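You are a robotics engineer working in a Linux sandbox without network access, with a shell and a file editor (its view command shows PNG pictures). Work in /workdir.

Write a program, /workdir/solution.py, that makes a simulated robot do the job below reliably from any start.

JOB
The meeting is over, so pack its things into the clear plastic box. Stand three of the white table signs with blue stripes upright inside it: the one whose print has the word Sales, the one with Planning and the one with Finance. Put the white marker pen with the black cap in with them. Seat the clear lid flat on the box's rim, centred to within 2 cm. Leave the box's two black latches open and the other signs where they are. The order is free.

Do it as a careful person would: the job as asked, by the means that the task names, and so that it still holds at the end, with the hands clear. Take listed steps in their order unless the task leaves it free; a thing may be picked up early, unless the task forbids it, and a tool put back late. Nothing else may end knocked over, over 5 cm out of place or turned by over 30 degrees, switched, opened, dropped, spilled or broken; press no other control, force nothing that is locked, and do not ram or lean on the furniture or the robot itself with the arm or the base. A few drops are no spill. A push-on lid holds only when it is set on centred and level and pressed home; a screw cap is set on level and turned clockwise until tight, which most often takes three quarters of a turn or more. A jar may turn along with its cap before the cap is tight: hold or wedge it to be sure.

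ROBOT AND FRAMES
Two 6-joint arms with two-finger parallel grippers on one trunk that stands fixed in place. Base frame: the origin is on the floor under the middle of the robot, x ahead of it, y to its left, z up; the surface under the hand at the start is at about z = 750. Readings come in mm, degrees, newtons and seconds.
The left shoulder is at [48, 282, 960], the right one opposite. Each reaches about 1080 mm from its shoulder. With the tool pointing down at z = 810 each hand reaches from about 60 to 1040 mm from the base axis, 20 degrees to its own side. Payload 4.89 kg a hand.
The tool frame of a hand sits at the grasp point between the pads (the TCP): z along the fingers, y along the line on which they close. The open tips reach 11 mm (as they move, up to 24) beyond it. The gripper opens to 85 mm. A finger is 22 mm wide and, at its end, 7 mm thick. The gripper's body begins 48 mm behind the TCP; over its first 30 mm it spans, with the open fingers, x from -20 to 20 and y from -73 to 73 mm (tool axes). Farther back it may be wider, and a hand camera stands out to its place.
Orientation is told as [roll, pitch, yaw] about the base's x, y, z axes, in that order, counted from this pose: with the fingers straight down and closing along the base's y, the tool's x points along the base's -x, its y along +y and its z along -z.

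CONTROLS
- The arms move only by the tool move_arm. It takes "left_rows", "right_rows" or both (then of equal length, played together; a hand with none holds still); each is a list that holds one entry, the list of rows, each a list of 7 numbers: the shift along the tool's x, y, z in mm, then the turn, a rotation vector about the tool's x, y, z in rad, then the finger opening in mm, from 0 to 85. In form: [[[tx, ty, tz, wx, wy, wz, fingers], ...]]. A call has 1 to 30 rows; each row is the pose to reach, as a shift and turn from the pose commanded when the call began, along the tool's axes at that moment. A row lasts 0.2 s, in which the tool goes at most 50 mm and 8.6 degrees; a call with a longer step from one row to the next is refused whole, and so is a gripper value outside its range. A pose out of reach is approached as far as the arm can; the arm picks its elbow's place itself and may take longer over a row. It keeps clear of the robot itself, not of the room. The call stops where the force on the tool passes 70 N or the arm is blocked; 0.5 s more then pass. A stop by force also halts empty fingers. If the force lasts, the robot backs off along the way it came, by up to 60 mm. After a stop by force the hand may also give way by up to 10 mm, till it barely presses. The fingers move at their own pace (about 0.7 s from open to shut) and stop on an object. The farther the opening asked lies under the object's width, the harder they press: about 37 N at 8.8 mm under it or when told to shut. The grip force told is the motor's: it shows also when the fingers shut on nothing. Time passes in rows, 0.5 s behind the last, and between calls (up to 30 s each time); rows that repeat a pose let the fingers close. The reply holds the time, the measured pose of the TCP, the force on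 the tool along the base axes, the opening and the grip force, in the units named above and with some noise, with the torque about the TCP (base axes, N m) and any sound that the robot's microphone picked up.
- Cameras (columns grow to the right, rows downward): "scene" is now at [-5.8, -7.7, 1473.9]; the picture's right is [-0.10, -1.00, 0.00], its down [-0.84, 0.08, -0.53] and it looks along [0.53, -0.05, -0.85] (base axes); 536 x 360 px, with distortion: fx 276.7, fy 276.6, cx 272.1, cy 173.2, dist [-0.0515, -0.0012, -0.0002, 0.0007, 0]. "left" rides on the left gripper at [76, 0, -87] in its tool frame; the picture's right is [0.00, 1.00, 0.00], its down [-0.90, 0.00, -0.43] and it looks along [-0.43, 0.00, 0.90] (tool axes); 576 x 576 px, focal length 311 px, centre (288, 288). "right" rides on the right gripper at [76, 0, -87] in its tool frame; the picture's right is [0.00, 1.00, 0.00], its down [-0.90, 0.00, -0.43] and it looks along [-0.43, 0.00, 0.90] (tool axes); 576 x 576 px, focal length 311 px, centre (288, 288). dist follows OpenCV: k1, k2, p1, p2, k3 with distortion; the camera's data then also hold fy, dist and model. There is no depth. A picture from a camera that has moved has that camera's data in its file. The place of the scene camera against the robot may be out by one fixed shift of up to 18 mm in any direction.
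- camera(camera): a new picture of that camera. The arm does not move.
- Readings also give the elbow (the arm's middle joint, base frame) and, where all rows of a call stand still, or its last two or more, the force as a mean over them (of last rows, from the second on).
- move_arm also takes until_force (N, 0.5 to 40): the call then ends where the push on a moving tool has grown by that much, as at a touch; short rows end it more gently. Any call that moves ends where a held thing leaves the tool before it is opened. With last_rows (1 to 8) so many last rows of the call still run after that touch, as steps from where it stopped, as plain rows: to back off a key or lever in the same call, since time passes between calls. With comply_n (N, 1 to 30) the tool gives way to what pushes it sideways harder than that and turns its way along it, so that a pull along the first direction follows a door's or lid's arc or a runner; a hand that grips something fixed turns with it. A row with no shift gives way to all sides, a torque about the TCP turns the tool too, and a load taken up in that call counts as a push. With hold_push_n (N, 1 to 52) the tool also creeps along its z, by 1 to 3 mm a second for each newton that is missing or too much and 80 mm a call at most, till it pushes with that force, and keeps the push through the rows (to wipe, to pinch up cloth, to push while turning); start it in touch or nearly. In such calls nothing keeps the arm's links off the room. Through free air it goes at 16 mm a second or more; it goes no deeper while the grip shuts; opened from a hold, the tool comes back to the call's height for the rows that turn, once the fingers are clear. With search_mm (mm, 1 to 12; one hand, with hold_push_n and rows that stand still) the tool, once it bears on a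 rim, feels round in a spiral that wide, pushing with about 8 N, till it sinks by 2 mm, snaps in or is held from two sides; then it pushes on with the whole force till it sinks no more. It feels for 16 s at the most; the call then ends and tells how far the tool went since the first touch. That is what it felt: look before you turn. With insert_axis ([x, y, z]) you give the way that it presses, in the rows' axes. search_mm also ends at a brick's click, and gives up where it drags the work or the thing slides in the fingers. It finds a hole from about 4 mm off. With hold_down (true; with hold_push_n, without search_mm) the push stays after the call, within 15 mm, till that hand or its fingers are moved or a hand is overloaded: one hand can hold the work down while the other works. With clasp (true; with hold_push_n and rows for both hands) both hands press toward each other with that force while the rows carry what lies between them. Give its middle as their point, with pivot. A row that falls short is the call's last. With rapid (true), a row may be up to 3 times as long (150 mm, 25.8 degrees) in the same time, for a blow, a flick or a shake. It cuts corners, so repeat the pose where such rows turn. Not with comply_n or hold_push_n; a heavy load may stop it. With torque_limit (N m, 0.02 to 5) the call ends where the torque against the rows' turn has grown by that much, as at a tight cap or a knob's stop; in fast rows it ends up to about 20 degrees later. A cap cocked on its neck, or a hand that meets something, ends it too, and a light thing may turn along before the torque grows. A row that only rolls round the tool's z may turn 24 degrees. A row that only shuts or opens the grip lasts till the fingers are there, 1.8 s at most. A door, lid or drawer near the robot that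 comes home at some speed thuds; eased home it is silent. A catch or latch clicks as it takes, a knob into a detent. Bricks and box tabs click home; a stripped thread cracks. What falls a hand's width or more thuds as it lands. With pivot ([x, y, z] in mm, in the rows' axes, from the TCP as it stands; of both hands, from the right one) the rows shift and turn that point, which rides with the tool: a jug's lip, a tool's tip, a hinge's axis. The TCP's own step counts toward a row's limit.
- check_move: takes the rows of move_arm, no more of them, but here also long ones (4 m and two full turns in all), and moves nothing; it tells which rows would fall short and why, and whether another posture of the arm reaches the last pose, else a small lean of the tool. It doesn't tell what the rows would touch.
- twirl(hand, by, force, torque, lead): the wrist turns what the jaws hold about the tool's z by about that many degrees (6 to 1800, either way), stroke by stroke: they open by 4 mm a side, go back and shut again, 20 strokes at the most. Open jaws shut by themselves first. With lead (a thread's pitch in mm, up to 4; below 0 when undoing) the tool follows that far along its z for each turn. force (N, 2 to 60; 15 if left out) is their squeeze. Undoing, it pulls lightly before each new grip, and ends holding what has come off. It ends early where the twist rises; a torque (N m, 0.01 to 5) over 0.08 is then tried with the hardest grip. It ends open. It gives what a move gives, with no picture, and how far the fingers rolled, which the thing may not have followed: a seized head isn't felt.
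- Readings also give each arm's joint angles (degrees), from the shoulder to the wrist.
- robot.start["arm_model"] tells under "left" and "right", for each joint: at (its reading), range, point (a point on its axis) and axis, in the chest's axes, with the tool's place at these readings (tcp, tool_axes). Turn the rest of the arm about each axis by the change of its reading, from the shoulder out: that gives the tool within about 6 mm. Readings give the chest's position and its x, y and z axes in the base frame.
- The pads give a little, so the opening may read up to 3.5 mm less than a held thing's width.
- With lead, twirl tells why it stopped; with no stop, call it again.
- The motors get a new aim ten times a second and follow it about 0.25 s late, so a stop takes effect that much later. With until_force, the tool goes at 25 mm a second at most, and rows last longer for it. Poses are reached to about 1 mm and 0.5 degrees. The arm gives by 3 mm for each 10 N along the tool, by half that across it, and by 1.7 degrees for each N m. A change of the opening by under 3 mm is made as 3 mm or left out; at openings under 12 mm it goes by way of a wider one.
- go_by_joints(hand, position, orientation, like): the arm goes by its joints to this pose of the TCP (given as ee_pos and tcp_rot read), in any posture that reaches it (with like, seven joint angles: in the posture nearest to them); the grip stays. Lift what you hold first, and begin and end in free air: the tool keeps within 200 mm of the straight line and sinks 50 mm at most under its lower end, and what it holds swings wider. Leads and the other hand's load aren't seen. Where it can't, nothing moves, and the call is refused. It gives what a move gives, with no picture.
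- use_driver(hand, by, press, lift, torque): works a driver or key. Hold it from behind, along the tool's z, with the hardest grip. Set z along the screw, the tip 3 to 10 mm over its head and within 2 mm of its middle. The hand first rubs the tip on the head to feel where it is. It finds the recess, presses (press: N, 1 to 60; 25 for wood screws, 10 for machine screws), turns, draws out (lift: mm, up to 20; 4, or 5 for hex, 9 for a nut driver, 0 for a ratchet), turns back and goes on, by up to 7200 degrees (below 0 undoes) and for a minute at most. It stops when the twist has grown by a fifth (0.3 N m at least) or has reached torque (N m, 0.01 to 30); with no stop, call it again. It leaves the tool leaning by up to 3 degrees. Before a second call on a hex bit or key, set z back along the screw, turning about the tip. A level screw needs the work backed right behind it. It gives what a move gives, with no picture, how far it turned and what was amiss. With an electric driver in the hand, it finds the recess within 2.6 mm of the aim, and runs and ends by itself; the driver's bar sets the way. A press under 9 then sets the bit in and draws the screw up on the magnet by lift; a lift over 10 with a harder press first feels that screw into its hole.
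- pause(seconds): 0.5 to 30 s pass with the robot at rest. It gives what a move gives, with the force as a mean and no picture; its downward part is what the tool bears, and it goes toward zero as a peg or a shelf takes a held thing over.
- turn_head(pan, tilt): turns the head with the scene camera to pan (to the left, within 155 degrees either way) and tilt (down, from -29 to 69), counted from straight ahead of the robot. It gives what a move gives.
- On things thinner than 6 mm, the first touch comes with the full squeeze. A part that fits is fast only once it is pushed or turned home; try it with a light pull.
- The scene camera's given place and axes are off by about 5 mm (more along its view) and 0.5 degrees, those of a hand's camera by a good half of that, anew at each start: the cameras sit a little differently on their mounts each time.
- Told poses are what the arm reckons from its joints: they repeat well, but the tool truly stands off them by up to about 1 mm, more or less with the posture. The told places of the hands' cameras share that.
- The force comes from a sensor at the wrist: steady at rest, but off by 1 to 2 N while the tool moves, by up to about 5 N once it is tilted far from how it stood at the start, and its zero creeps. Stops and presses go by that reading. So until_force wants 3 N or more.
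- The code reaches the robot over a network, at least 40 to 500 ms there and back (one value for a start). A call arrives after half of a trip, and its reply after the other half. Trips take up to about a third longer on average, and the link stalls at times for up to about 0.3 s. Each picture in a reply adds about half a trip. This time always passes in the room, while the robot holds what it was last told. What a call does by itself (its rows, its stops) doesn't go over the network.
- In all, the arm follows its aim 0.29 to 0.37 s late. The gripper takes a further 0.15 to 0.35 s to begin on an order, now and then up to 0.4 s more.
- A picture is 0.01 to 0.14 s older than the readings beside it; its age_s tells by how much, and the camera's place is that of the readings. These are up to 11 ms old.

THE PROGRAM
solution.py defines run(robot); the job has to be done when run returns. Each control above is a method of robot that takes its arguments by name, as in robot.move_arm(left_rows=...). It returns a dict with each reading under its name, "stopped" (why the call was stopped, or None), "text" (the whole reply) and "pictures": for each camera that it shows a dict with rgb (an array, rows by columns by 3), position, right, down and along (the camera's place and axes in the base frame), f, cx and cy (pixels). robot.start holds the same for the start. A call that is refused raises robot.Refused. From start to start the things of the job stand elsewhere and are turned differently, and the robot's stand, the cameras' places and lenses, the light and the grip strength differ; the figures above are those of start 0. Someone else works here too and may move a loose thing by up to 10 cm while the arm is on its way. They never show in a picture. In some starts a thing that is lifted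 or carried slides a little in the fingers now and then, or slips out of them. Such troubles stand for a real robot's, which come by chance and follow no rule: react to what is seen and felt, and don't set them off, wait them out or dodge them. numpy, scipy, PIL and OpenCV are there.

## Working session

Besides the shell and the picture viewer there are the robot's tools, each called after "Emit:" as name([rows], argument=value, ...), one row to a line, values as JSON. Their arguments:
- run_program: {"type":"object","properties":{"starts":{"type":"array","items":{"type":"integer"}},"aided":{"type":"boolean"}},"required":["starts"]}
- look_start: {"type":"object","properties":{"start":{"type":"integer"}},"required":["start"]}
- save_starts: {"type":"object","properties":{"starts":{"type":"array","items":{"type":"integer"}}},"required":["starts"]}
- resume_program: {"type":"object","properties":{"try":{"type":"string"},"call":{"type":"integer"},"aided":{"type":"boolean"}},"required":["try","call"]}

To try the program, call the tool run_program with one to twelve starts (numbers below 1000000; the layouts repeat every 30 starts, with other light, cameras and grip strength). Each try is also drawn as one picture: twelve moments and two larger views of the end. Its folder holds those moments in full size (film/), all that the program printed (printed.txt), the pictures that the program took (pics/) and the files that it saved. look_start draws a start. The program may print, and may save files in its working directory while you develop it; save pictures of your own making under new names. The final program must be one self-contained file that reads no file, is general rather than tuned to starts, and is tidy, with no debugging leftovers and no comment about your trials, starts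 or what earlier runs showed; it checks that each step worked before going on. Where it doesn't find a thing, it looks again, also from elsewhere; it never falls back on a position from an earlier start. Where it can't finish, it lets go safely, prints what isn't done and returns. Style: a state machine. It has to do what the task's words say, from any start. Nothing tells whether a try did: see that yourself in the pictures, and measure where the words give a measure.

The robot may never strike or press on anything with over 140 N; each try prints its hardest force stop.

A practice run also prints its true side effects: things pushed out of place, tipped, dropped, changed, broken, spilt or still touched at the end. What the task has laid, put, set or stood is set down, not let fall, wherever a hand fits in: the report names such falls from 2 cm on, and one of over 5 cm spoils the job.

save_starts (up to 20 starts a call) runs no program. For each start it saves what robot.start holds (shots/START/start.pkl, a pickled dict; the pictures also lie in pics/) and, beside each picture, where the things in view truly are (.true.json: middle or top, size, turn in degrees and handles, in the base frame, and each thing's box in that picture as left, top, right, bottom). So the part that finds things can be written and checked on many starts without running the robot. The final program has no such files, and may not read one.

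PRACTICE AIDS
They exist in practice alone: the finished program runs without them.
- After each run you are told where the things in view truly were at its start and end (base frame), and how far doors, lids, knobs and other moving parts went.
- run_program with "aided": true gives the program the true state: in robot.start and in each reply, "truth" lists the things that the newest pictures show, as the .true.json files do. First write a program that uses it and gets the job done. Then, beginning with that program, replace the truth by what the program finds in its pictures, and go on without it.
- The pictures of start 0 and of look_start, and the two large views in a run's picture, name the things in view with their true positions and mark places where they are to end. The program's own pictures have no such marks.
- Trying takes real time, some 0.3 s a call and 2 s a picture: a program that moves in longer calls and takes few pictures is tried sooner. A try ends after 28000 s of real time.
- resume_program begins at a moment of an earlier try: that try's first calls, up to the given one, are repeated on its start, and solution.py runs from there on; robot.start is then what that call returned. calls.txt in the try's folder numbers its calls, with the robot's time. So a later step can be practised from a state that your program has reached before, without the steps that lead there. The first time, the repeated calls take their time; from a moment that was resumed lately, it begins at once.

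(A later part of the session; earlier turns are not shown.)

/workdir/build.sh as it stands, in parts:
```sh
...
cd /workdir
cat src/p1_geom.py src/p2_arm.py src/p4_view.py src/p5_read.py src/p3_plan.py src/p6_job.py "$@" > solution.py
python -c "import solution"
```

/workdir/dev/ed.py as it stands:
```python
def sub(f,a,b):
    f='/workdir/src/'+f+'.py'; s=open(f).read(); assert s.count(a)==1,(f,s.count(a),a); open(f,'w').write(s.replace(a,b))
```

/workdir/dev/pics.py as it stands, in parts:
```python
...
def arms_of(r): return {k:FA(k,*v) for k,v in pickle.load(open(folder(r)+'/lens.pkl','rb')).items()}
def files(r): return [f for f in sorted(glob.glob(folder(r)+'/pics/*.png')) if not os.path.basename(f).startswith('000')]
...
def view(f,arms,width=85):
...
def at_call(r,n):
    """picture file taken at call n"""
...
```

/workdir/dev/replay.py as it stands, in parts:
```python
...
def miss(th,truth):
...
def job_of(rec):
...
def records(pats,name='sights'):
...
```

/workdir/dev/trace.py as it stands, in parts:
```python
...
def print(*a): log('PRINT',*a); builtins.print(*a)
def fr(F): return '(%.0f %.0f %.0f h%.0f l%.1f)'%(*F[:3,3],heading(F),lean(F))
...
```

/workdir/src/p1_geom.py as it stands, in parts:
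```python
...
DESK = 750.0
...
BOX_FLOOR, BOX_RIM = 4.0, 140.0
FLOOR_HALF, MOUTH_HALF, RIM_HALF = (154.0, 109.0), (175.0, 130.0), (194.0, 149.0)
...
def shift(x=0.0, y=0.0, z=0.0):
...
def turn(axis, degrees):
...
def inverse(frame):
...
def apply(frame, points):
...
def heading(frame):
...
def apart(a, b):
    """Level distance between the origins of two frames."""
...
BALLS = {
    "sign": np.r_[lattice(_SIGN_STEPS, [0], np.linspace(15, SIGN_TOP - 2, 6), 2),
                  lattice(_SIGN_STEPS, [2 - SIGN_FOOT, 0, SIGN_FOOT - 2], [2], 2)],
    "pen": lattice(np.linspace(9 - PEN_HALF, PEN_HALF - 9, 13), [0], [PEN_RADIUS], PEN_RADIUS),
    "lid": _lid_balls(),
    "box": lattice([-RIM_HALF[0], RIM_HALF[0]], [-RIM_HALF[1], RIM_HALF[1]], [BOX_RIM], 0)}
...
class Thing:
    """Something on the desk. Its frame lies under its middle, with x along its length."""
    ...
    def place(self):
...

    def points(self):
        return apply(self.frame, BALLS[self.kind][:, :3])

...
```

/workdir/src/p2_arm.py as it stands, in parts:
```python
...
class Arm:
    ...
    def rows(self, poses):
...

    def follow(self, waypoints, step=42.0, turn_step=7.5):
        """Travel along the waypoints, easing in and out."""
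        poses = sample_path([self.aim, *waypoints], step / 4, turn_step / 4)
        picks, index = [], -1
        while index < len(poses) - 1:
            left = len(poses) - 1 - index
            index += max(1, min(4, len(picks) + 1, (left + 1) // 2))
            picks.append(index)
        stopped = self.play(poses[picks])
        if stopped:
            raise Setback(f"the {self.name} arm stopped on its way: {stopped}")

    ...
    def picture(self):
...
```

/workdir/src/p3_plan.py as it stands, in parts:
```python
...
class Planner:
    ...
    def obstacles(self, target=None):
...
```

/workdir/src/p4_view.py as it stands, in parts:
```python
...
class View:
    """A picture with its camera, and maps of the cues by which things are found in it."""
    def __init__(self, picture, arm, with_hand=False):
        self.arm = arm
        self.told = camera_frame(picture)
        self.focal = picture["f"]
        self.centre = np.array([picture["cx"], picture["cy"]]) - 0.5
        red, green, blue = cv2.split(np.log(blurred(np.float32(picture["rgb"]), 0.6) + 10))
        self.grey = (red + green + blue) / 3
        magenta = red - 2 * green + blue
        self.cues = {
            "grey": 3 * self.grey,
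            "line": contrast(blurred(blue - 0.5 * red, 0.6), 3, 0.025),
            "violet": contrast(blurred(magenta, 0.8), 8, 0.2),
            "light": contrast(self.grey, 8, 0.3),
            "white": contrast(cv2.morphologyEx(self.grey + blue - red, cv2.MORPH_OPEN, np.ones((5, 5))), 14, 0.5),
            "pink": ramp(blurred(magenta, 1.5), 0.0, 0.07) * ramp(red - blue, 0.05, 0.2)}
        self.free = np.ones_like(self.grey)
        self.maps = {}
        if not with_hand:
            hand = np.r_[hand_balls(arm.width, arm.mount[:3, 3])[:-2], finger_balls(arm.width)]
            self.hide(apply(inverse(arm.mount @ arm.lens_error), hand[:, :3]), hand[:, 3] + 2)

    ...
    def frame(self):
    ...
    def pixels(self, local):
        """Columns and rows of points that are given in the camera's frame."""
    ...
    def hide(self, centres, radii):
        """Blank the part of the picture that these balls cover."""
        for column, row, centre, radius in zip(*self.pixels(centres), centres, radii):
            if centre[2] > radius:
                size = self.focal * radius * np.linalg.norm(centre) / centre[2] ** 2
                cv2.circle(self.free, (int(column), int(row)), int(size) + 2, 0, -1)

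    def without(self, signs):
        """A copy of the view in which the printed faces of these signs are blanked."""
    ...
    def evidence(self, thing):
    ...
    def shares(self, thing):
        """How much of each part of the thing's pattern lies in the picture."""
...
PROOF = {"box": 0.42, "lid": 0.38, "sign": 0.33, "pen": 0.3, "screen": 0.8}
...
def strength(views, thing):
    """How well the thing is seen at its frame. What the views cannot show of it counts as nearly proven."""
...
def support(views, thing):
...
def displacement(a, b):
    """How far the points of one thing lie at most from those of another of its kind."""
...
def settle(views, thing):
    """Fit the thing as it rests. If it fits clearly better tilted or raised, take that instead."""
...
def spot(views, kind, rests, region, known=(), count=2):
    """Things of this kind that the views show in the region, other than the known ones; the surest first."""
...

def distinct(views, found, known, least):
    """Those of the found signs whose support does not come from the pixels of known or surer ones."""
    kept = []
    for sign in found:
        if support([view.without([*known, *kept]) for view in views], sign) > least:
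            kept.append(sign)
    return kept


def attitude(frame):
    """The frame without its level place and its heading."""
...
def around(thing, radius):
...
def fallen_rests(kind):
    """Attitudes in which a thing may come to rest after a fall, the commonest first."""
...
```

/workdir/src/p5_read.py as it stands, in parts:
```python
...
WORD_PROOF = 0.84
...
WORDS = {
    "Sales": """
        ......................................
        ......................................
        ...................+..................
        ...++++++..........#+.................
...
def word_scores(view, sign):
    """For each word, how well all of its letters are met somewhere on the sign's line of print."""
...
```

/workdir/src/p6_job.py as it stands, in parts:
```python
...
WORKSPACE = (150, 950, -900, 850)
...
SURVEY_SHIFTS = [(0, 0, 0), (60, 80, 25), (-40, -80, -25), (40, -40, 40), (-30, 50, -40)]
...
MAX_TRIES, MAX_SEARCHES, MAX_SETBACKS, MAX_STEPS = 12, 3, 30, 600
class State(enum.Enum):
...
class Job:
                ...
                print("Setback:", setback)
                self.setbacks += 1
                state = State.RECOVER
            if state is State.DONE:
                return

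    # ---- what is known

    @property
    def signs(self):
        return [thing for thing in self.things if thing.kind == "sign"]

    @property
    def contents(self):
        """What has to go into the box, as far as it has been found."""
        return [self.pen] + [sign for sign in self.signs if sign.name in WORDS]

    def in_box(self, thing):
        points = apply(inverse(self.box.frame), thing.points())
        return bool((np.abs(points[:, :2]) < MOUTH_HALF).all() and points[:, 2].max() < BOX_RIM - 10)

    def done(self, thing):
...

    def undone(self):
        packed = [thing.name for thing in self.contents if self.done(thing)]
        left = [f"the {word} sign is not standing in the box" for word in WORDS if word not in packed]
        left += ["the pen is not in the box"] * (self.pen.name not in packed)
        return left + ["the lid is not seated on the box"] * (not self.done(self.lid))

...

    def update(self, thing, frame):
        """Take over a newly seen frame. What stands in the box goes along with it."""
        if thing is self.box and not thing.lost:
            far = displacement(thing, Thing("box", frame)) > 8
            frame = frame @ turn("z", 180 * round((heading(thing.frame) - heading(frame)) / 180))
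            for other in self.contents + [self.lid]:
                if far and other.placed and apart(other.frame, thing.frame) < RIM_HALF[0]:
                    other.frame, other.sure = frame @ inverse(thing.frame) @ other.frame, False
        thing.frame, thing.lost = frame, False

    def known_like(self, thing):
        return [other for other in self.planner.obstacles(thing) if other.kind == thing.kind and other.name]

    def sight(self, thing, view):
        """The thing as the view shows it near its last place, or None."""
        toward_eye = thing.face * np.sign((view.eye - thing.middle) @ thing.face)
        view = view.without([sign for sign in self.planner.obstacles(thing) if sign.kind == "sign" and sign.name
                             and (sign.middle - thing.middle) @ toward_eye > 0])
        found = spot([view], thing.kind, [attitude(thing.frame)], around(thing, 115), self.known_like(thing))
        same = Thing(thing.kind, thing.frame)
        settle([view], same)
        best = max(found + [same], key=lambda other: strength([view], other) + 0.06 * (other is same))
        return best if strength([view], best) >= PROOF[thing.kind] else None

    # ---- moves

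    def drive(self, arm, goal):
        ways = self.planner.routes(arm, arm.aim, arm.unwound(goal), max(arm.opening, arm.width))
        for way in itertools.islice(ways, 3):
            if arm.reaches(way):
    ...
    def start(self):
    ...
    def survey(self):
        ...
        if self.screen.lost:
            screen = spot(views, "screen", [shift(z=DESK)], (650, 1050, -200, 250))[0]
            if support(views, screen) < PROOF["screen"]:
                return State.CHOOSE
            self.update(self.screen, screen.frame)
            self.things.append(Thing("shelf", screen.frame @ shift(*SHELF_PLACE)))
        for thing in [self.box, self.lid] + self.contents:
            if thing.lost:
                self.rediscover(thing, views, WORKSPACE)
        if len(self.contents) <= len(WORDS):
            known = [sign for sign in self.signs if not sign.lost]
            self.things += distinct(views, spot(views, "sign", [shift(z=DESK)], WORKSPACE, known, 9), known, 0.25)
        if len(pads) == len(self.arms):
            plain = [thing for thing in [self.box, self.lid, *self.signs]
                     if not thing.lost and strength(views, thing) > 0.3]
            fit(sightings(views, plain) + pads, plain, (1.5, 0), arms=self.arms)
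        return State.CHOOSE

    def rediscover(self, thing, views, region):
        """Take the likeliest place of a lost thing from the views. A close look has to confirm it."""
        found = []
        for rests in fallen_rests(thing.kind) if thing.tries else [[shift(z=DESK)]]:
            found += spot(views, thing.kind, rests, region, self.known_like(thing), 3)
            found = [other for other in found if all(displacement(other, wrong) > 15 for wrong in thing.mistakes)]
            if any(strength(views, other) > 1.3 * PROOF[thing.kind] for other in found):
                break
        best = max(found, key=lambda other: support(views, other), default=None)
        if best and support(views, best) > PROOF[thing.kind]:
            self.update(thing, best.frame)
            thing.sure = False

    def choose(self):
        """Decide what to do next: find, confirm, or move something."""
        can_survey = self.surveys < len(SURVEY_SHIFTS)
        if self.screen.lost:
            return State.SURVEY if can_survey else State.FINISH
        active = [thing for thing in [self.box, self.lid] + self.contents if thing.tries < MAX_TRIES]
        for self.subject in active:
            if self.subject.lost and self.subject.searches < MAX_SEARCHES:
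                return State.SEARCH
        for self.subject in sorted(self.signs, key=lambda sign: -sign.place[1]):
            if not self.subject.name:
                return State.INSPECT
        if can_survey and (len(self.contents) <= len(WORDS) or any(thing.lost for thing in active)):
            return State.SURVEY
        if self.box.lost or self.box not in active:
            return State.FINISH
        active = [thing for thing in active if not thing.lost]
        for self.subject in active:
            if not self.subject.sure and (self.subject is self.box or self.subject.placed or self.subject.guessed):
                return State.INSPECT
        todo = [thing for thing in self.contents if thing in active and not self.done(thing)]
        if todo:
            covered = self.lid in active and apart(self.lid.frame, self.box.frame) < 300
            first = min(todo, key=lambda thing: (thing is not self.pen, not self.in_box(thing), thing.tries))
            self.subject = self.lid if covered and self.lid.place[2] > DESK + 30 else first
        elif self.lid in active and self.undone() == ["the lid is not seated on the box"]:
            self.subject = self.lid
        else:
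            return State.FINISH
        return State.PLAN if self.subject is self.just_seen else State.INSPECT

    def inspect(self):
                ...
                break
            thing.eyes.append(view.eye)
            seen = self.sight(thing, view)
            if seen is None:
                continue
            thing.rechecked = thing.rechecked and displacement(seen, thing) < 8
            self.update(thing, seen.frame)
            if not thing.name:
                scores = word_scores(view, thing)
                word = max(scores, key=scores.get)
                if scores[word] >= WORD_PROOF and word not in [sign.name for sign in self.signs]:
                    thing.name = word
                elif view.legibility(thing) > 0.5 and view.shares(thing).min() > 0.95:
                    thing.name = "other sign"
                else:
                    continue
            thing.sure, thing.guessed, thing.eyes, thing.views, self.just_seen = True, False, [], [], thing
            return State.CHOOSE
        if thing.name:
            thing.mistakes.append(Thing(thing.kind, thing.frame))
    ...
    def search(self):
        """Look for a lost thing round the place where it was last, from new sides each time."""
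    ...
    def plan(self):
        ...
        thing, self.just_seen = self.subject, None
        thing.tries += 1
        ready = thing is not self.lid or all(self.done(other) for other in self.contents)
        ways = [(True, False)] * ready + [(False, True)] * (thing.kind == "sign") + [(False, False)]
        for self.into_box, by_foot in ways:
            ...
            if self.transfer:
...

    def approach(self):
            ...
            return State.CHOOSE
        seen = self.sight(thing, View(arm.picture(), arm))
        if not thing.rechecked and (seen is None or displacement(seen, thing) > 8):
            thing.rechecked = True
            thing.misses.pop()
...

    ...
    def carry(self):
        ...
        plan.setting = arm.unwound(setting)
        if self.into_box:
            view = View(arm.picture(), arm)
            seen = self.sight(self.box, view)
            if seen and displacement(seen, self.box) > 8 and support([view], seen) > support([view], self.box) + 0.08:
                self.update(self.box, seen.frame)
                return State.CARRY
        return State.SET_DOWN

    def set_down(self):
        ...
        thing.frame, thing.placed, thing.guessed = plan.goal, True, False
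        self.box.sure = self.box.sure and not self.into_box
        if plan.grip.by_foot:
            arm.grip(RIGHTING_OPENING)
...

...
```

View /tmp/m.png

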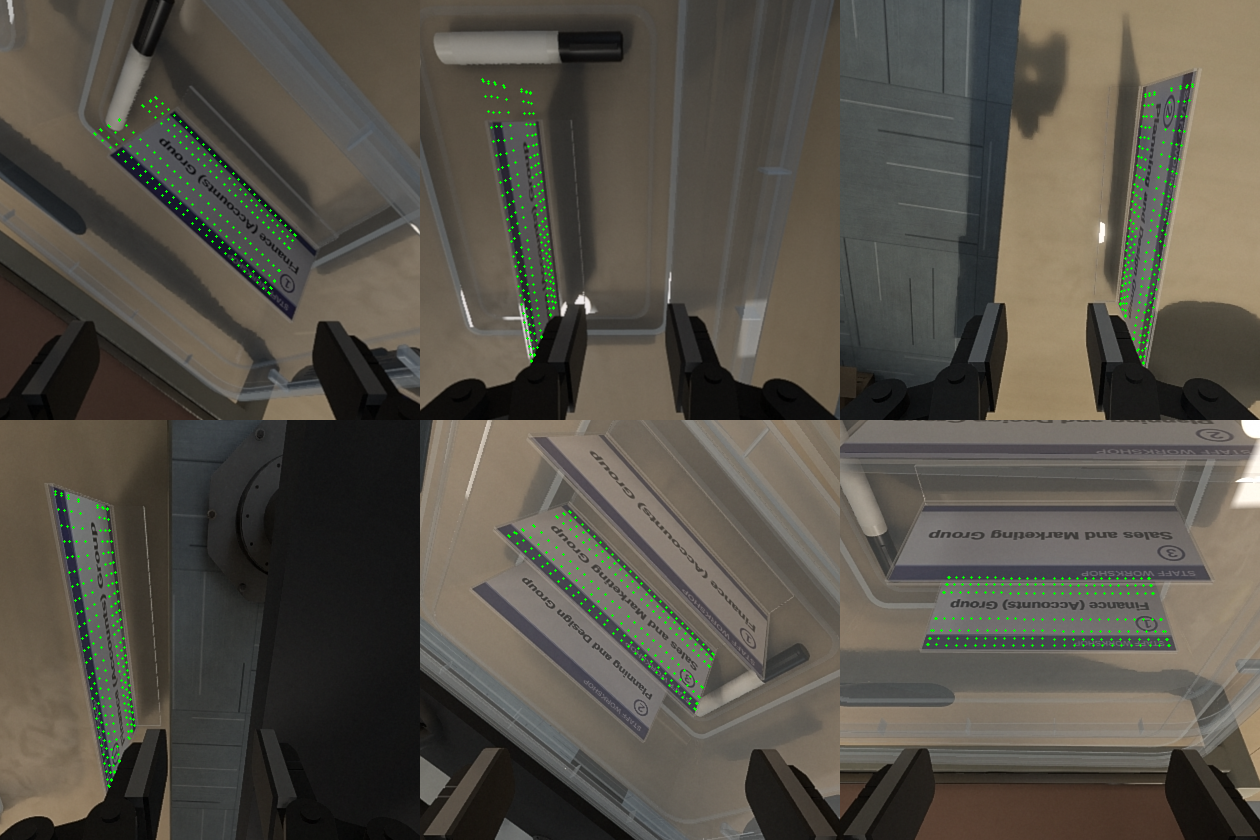

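```bash
cd /workdir; grep -A1 "sight #127" runs/020_start15/log.txt | cut -c1-150; ./py - <<'E'
from replay import *
for rec in records(['020_start15']):
    if rec['n']==127:
        j,t=job_of(rec); v=view(at_call(rec['run'],rec['n']),rec['arms'],rec['width']); print(rec['width'],fr(t.frame))
        for c in spot([v],'sign',[attitude(t.frame)],around(t,115),j.known_like(t)): print(fr(c.frame),v.evidence(c),v.shares(c),strength([v],c))
        for d in range(0,36,4):
            c=Thing('sign',t.frame@shift(d,0,4)); print(d,v.evidence(c),v.shares(c))
        im=v.rgb[...,::-1].copy(); im[v.free==0,2]=160
        cv2.imwrite('/tmp/m.png',np.hstack([im,cv2.cvtColor(np.uint8(127+127*v.cues['violet']),cv2.COLOR_GRAY2BGR)]))
E
```

```text
    sight #127 Finance ok str 0.42 share 0.68 moved 6.2 leg 0.69 [0.65 0.61 0.63] (568 197 750 h84 l0.0)
#124-127 t258 cpu1.1 INSPECT Finance (568 197 750 h84 l0.0) sure=1 lost=0 done=0 err [1.2, -23.3, -4.5] yaw-0.1 truetilt 0 
85.2 (567 191 750 h84 l0.0)
(566 173 750 h84 l0.0) [0.29 0.4  0.42 0.48] [1.   1.   0.57 0.61] 0.34121303892734745
(660 175 750 h83 l0.0) [0.31 0.29 0.14 0.17] [1.   1.   0.23 0.27] 0.2966790775756825
0 [0.32 0.33 0.22 0.32] [1.   1.   0.38 0.43]
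4 [0.35 0.49 0.2  0.29] [1.   1.   0.35 0.39]
8 [0.35 0.51 0.18 0.27] [1.   1.   0.32 0.36]
12 [0.39 0.53 0.16 0.24] [1.   1.   0.29 0.33]
16 [0.37 0.48 0.14 0.22] [1.   1.   0.25 0.3 ]
20 [0.39 0.54 0.12 0.2 ] [1.   1.   0.23 0.27]
24 [0.43 0.6  0.1  0.17] [1.   1.   0.19 0.24]
28 [0.63 0.66 0.09 0.15] [1.   1.   0.17 0.21]
32 [0.62 0.63 0.06 0.12] [0.99 1.   0.14 0.17]
```

View /tmp/m.png

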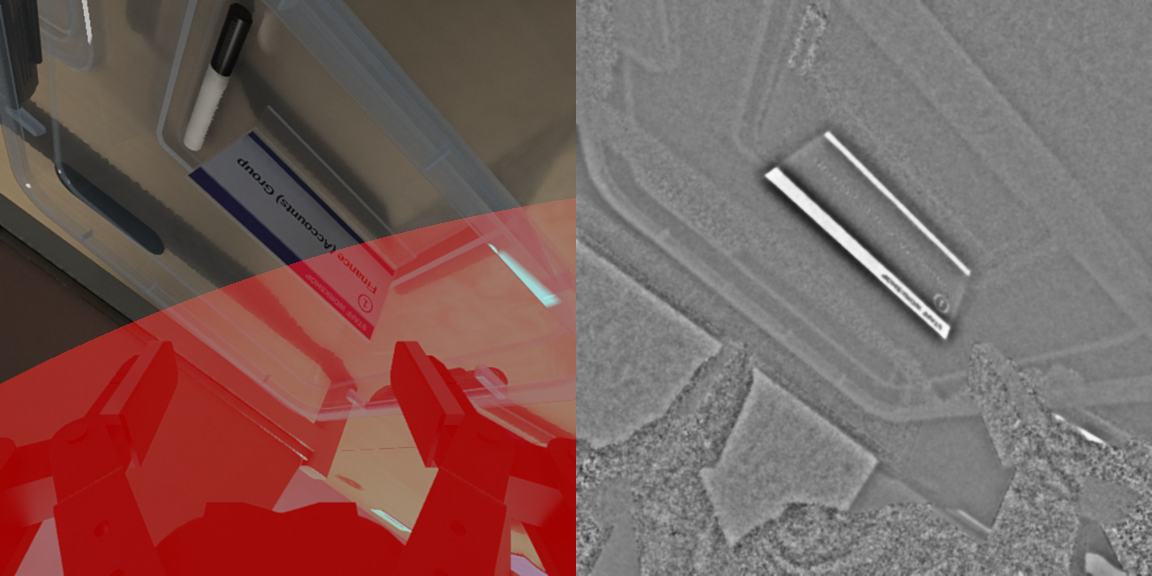

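```bash
cd /workdir; ./py - <<'E'
from ed import sub
sub('p4_view','''        for column, row, centre, radius in zip(*self.pixels(centres), centres, radii):
            if centre[2] > radius:
                size = self.focal * radius * np.linalg.norm(centre) / centre[2] ** 2
                cv2.circle(self.free, (int(column), int(row)), int(size) + 2, 0, -1)
''','''        rows, columns = np.mgrid[1:self.free.shape[0]:3, 1:self.free.shape[1]:3]
        rays = np.dstack([columns - self.centre[0], rows - self.centre[1], np.full(rows.shape, self.focal)])
        rays /= np.linalg.norm(rays, axis=2, keepdims=True)
        tangents = np.sqrt(np.maximum((centres ** 2).sum(1) - radii ** 2, 0))
        clear = (rays.reshape(-1, 3) @ centres.T < tangents).all(1).reshape(rows.shape)
        self.free *= cv2.resize(np.float32(clear), self.free.shape[::-1])
''')
sub('p4_view','hand[:, 3] + 2)','hand[:, 3] + 3)')
sub('p2_arm','step=42.0, turn_step=7.5','step=42.0, turn_step=6.5')
sub('p6_job','''        best = max(found + [same], key=lambda other: strength([view], other) + 0.06 * (other is same))
        return best if strength([view], best) >= PROOF[thing.kind] else None
''','''        for other in sorted(found + [same], key=lambda other: -strength([view], other) - 0.04 * (other is same)):
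            word = read(view, other) if thing.name in WORDS else None
            if word == thing.name if word else strength([view], other) >= PROOF[thing.kind]:
                return other
        return None
''')
s=open('src/p5_read.py').read()+'''

def read(view, sign):
    """The word that the sign shows, if it is one of the three."""
    scores = word_scores(view, sign)
    word = max(scores, key=scores.get)
    return word if scores[word] >= WORD_PROOF else None
'''
open('src/p5_read.py','w').write(s)
sub('p6_job','''                scores = word_scores(view, thing)
                word = max(scores, key=scores.get)
                if scores[word] >= WORD_PROOF and word not in [sign.name for sign in self.signs]:
''','''                word = read(view, thing)
                if word and word not in [sign.name for sign in self.signs]:
''')
E
cat > /tmp/t3.py <<'E'
from replay import *
import collections
R=collections.defaultdict(list)
for rec in records(sys.argv[1:]):
    j,t=job_of(rec); e0,tr=miss(t,rec['truth'])
    v=view(at_call(rec['run'],rec['n']),rec['arms'],rec['width']); r=j.sight(t,v)
    e=miss(r,rec['truth'])[0] if r else None
    s=strength([v],r or t); key=(rec['state'],t.kind)
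    if e0 is None: continue
    if e0<40: R[key].append((s,e if r else -1))
    if (r is None and e0<60) or (r and e>6): print(rec['run'],rec['n'],rec['state'],t.name,'before %.0f'%e0,'after',e and round(e),'str %.2f'%s,'share',v.shares(r or t))
for k,a in R.items():
    a=np.array(a); print(k,len(a),'str min/5/50 ',np.percentile(a[:,0],[0,5,50]),'err 50/95/max',np.percentile(a[a[:,1]>=0,1],[50,95,100]))
E
(./py /tmp/t3.py '020_start[39]' '020_start1[23]' > /tmp/o1 &  ./py /tmp/t3.py '020_start1[0145]' > /tmp/o2; wait); cat /tmp/o1 /tmp/o2
```

```text
020_start3 259 carry box before 0 after None str 0.36 share [0.68]
020_start9 53 inspect  before 1 after None str 0.73 share [1. 1. 1. 1.]
020_start9 56 inspect  before 1 after None str 0.70 share [1. 1. 1. 1.]
020_start12 222 inspect Sales before 5 after 6 str 0.59 share [1. 1. 1. 1.]
('inspect', 'sign') 56 str min/5/50  [0.55 0.57 0.7 ] err 50/95/max [1.69 2.6  6.32]
('inspect', 'box') 31 str min/5/50  [0.49 0.52 0.86] err 50/95/max [1.52 2.27 2.37]
('inspect', 'pen') 12 str min/5/50  [0.44 0.51 0.71] err 50/95/max [2.29 3.78 5.15]
('approach', 'pen') 5 str min/5/50  [0.57 0.58 0.6 ] err 50/95/max [3.24 5.45 5.97]
('carry', 'box') 21 str min/5/50  [0.36 0.43 0.5 ] err 50/95/max [1.83 3.56 3.57]
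('approach', 'sign') 18 str min/5/50  [0.4  0.4  0.53] err 50/95/max [1.88 4.3  5.57]
('inspect', 'lid') 9 str min/5/50  [0.63 0.64 0.77] err 50/95/max [1.2  2.21 2.44]
('approach', 'lid') 5 str min/5/50  [0.52 0.52 0.53] err 50/95/max [1.11 1.43 1.43]
020_start10 74 carry box before 2 after None str 0.36 share [0.4]
020_start10 463 inspect Finance before 6 after None str 0.11 share [1. 1. 1. 1.]
020_start10 475 inspect Finance before 26 after None str 0.11 share [1. 1. 1. 1.]
020_start10 479 inspect Finance before 26 after None str -0.01 share [1. 1. 1. 1.]
020_start10 497 inspect Planning before 5 after None str 0.20 share [1. 1. 1. 1.]
020_start10 500 inspect Planning before 5 after None str 0.11 share [1. 1. 1. 1.]
020_start10 512 inspect Planning before 30 after None str -0.04 share [1. 1. 1. 1.]
020_start10 515 inspect Planning before 30 after None str -0.02 share [1. 1. 1. 1.]
020_start10 532 inspect Planning before 5 after None str 0.14 share [1. 1. 1. 1.]
020_start10 535 inspect Planning before 5 after None str 0.17 share [1. 1. 1. 1.]
020_start11 178 inspect Finance before 55 after None str 0.17 share [1. 1. 1. 1.]
020_start11 185 inspect Finance before 55 after None str -0.05 share [1. 1. 1. 1.]
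020_start11 189 inspect Finance before 55 after None str 0.06 share [1. 1. 1. 1.]
020_start11 261 inspect Finance before 87 after 78 str 0.35 share [1. 1. 1. 1.]
020_start14 128 inspect Sales before 5 after 7 str 0.60 share [1. 1. 1. 1.]
020_start14 162 inspect Sales before 6 after 6 str 0.64 share [1. 1. 1. 1.]
020_start15 39 inspect  before 8 after 7 str 0.59 share [1. 1. 1. 1.]
020_start15 82 carry box before 2 after None str 0.39 share [0.39]
020_start15 127 inspect Finance before 30 after 6 str 0.60 share [1. 1. 1. 1.]
020_start15 130 approach Finance before 24 after 24 str 0.34 share [1.   1.   0.68 0.72]
020_start15 133 inspect Finance before 24 after 6 str 0.61 share [1. 1. 1. 1.]
020_start15 136 approach Finance before 24 after 24 str 0.34 share [1.   1.   0.71 0.73]
020_start15 237 carry box before 2 after None str 0.39 share [0.69]
('inspect', 'sign') 65 str min/5/50  [-0.04  0.11  0.62] err 50/95/max [1.76 6.31 7.32]
('inspect', 'box') 29 str min/5/50  [0.45 0.59 0.86] err 50/95/max [2.24 3.7  3.92]
('inspect', 'pen') 16 str min/5/50  [0.37 0.37 0.56] err 50/95/max [2.04 3.61 3.63]
('approach', 'pen') 4 str min/5/50  [0.52 0.52 0.55] err 50/95/max [2.78 3.17 3.22]
('carry', 'box') 20 str min/5/50  [0.36 0.38 0.62] err 50/95/max [2.25 2.81 2.85]
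('approach', 'sign') 20 str min/5/50  [0.3  0.31 0.45] err 50/95/max [ 2.15 23.89 23.97]
('inspect', 'lid') 9 str min/5/50  [0.63 0.64 0.73] err 50/95/max [1.74 2.13 2.19]
('approach', 'lid') 5 str min/5/50  [0.5  0.5  0.51] err 50/95/max [2.   2.25 2.28]
```

```bash
cd /workdir; ./py - <<'E'
from ed import sub
import re
s=open('src/p6_job.py').read()
def method(name,new):
    global s
    m=re.search(r'    def %s\(self.*?(?=\n    def |\n    # ----|\n    @property|\n\ndef )'%name,s,re.S); assert m,name
    s=s[:m.start()]+new.strip('\n')+'\n'+s[m.end():]
method('sight','''
    def sight(self, thing, view):
        """The thing as the view shows it near its last place, or None. A sign is best known by its word."""
        signs = [sign for sign in self.signs if sign.name and not sign.lost and sign is not thing]
        toward_eye = thing.face * np.sign((view.eye - thing.middle) @ thing.face)
        view = view.without([sign for sign in signs if (sign.middle - thing.middle) @ toward_eye > 0])
        alone = view.without(signs) if thing.kind == "sign" else view
        same = Thing(thing.kind, thing.frame)
        settle([view], same)
        found = spot([view], thing.kind, [attitude(thing.frame)], around(thing, 115), signs)
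        for other in sorted(found + [same], key=lambda other: -strength([view], other) - 0.04 * (other is same)):
            word = read(view, other) if thing.name in WORDS else None
            if word == thing.name if word else strength([alone], other) >= PROOF[thing.kind]:
                return other
        return None
''')
method('known_like','''
    def covered(self):
        """Whether the lid lies on the box or leans against it."""
        if self.lid.lost or self.box.lost:
            return False
        points = apply(inverse(self.box.frame), self.lid.points())
        return bool(((np.abs(points[:, :2]) < RIM_HALF).all(1) & (points[:, 2] > 60)).any())
''')
method('update','''
    def update(self, thing, frame):
        """Take over a newly seen frame. What stands in the box goes along with it, and rests on its floor."""
        if thing is self.box and not thing.lost:
            far = displacement(thing, Thing("box", frame)) > 8
            frame = frame @ turn("z", 180 * round((heading(thing.frame) - heading(frame)) / 180))
            for other in self.contents + [self.lid]:
                if far and other.placed and apart(other.frame, thing.frame) < RIM_HALF[0]:
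                    other.frame, other.sure = frame @ inverse(thing.frame) @ other.frame, False
        thing.frame, thing.lost = frame, False
        if thing in self.contents and not self.box.lost and self.in_box(thing):
            thing.frame = shift(z=max(0, DESK + BOX_FLOOR - thing.lowest)) @ frame
''')
method('rediscover','''
    def rediscover(self, thing, views, region):
        """Take the likeliest place of a lost thing from the views. A close look has to confirm it."""
        known = [other for other in self.planner.obstacles(thing) if other.kind == thing.kind]
        views, proof = [view.without(known) for view in views], PROOF[thing.kind]

        def merit(other):
            return support(views, other) / 2 ** sum(displacement(other, wrong) < 15 for wrong in thing.mistakes)

        found = []
        for rests in fallen_rests(thing.kind) if thing.tries else [[shift(z=DESK)]]:
            found += [other for other in spot(views, thing.kind, rests, region, known, 3)
                      if merit(other) > proof and strength(views, other) > 0.5 * proof]
            if any(strength(views, other) > 1.3 * proof for other in found):
                break
        if found:
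            self.update(thing, max(found, key=merit).frame)
            thing.sure = False
''')
method('choose','''
    def choose(self):
        """Decide what to do next: find, confirm, or move something."""
        can_survey = self.surveys < len(SURVEY_SHIFTS)
        if self.screen.lost:
            return State.SURVEY if can_survey else State.FINISH
        active = [thing for thing in [self.box, self.lid] + self.contents if thing.tries < MAX_TRIES]
        missing = [thing for thing in active if thing.lost and not self.covered()]
        for self.subject in missing:
            if self.subject.searches < MAX_SEARCHES:
                return State.SEARCH
        for self.subject in sorted(self.signs, key=lambda sign: -sign.place[1]):
            if not self.subject.name:
                return State.INSPECT
        if can_survey and (missing or len(self.contents) <= len(WORDS)):
            return State.SURVEY
        active = [thing for thing in active if not thing.lost]
        if self.box not in active or not self.undone():
            return State.FINISH
        for self.subject in active:
            if not self.subject.sure and (self.subject is self.box or self.subject.placed or self.subject.guessed):
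                return State.INSPECT
        todo = [self.lid] if self.packed() or self.covered() else [t for t in self.contents if not self.done(t)]
        todo = [thing for thing in todo if thing in active]
        if not todo:
            return State.FINISH
        self.subject = min(todo, key=lambda thing: (thing is not self.pen, not self.in_box(thing), thing.tries))
        return State.PLAN if self.subject is self.just_seen else State.INSPECT
''')
open('src/p6_job.py','w').write(s)
sub('p6_job','''    def undone(self):''','''    def packed(self):
        return sum(self.done(thing) for thing in self.contents) == len(WORDS) + 1

    def undone(self):''')
sub('p6_job','''        ready = thing is not self.lid or all(self.done(other) for other in self.contents)
''','''        ready = thing is not self.lid or self.packed()
''')
sub('p6_job','''        seen = self.sight(thing, View(arm.picture(), arm))
        if not thing.rechecked and (seen is None or displacement(seen, thing) > 8):
''','''        view = View(arm.picture(), arm)
        seen = self.sight(thing, view)
        changed = displacement(seen, thing) > 8 if seen else strength([view], thing) < 0.7 * PROOF[thing.kind]
        if changed and not thing.rechecked:
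''')
sub('p6_job','''        self.box.sure = self.box.sure and not self.into_box
''','''        if self.into_box:
            last = thing is not self.lid and all(other.placed for other in self.contents)
            for other in [self.box] + self.contents * last:
                other.sure = False
''')
sub('p1_geom','''    def points(self):''','''    @property
    def lowest(self):
        return float((self.points()[:, 2] - BALLS[self.kind][:, 3]).min())

    def points(self):''')
sub('p4_view','''        if support([view.without([*known, *kept]) for view in views], sign) > least:
            kept.append(sign)
''','''        rest = [view.without([*known, *kept]) for view in views]
        if support(rest, sign) > 0.25 and strength(views, sign) > 0.22:
            kept.append(sign)
''')
sub('p4_view','def distinct(views, found, known, least):','def distinct(views, found, known):')
sub('p6_job','known, 9), known, 0.25)','known, 9), known)')
E
cat > /tmp/t4.py <<'E'
from replay import *
for d in sorted(sum([glob.glob('/workdir/runs/'+p) for p in sys.argv[1:]],[])):
    r=d.split('/')[-1]; A=arms_of(r); V=[view(f,A) for f in files(r)[:10]]
    F=spot(V,'sign',[shift(z=DESK)],WORKSPACE,[],9); D=distinct(V,F,[])
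    P=spot(V,'pen',[shift(z=DESK)],WORKSPACE,[],3)
    print(r,' '.join('%s(%.0f %.0f)%.2f/%.2f'%('*'*(t in D),*t.place[:2],support(V,t),strength(V,t)) for t in F[:6]),'| pen',' '.join('%.2f/%.2f'%(support(V,t),strength(V,t)) for t in P[:2]))
E
(./py /tmp/t4.py '019_*' > /tmp/o1 &  ./py /tmp/t4.py '020_*' > /tmp/o2; wait); cat /tmp/o1 /tmp/o2
```

```text
019_start1 *(800 -301)3.43/0.95 *(447 -673)1.51/0.75 *(303 143)1.34/0.74 *(649 649)1.16/0.81 (250 77)0.37/0.20 (848 -441)0.27/0.09 | pen 2.00/0.37 0.62/0.08
019_start2 *(792 -497)3.09/0.93 *(701 650)1.57/0.94 *(356 125)1.54/0.81 *(538 -592)1.06/0.65 (693 -609)0.38/0.13 (879 -469)0.28/0.15 | pen 1.70/0.29
019_start3 *(734 -250)3.05/1.00 *(308 420)1.49/0.80 *(442 -570)1.47/0.86 *(601 700)0.83/0.73 (731 -152)0.35/0.11 (797 -366)0.30/0.11 | pen 1.97/0.46 0.73/0.12
019_start4 *(689 -298)2.89/0.99 *(482 -610)1.52/0.93 *(261 202)1.30/0.82 *(601 599)1.13/0.83 (662 -27)0.32/0.06 (476 -709)0.28/0.17 | pen 2.15/0.43 0.97/0.21
019_start5 *(692 -401)2.68/1.01 *(525 -561)1.76/0.96 *(262 169)1.26/0.88 *(602 651)0.91/0.79 (653 -505)0.51/0.19 (726 -394)0.42/0.14 | pen 1.57/0.31 0.97/0.14
019_start6 *(775 -339)3.35/0.92 *(334 204)2.30/0.91 *(329 -632)1.87/0.84 *(650 600)1.28/0.80 (836 -277)0.40/0.10 (637 -91)0.29/0.06 | pen 2.04/0.38 0.86/0.17
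019_start7 *(818 -141)2.53/0.94 *(605 -711)1.75/1.13 *(700 600)1.52/0.89 *(401 1)1.50/0.87 *(670 919)0.60/0.74 (692 760)0.35/0.46 | pen 3.00/0.52 0.54/0.11
019_start8 *(835 -197)3.06/0.98 *(560 -557)2.04/0.94 *(361 42)1.62/0.95 *(700 652)1.20/0.80 (563 -628)0.30/0.09 (901 -149)0.29/0.10 | pen 2.80/0.50 0.74/0.12
020_start10 *(782 5)2.56/0.84 *(288 142)1.69/0.89 *(517 -483)1.58/0.88 *(649 700)1.04/0.80 (834 -223)0.34/0.09 (838 133)0.24/0.07 | pen 2.16/0.41 0.69/0.13
020_start11 *(745 -239)3.06/0.98 *(355 -584)1.96/0.96 *(293 279)1.74/0.87 *(600 699)0.90/0.81 (811 -242)0.45/0.14 (781 -236)0.43/0.12 | pen 1.96/0.39 1.12/0.16
020_start12 *(693 -637)2.66/1.06 *(842 -166)2.28/0.68 *(375 51)1.91/1.02 *(700 598)1.71/0.96 *(699 849)0.47/0.39 (655 -67)0.39/0.09 | pen 3.54/0.61 0.79/0.18
020_start13 *(761 -330)3.17/0.99 *(326 187)1.71/0.89 *(464 -573)1.70/0.85 *(650 600)1.18/0.79 (760 -200)0.36/0.12 (563 -91)0.32/0.07 | pen 2.63/0.49 0.51/0.07
020_start14 *(752 -349)3.50/1.07 *(442 -710)2.23/1.10 *(309 147)1.85/0.95 *(650 600)1.38/0.86 (812 -372)0.36/0.10 (645 754)0.35/0.47 | pen 2.12/0.40 0.81/0.14
020_start15 *(760 -280)2.87/0.85 *(628 -634)2.33/0.88 *(313 102)1.90/0.94 *(650 651)0.86/0.61 (831 -227)0.62/0.15 (837 -348)0.31/0.08 | pen 2.54/0.46 0.80/0.10
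020_start3 *(735 -250)3.01/0.99 *(308 420)1.48/0.79 *(442 -570)1.48/0.86 *(601 700)0.83/0.73 (733 -114)0.35/0.12 (797 -366)0.30/0.11 | pen 2.06/0.49 0.64/0.09
020_start9 *(761 -331)2.88/0.89 *(496 -627)1.25/0.95 *(281 3)1.20/0.71 *(650 599)0.95/0.62 (833 -268)0.33/0.08 (664 -46)0.30/0.07 | pen 2.77/0.53 1.01/0.20
```

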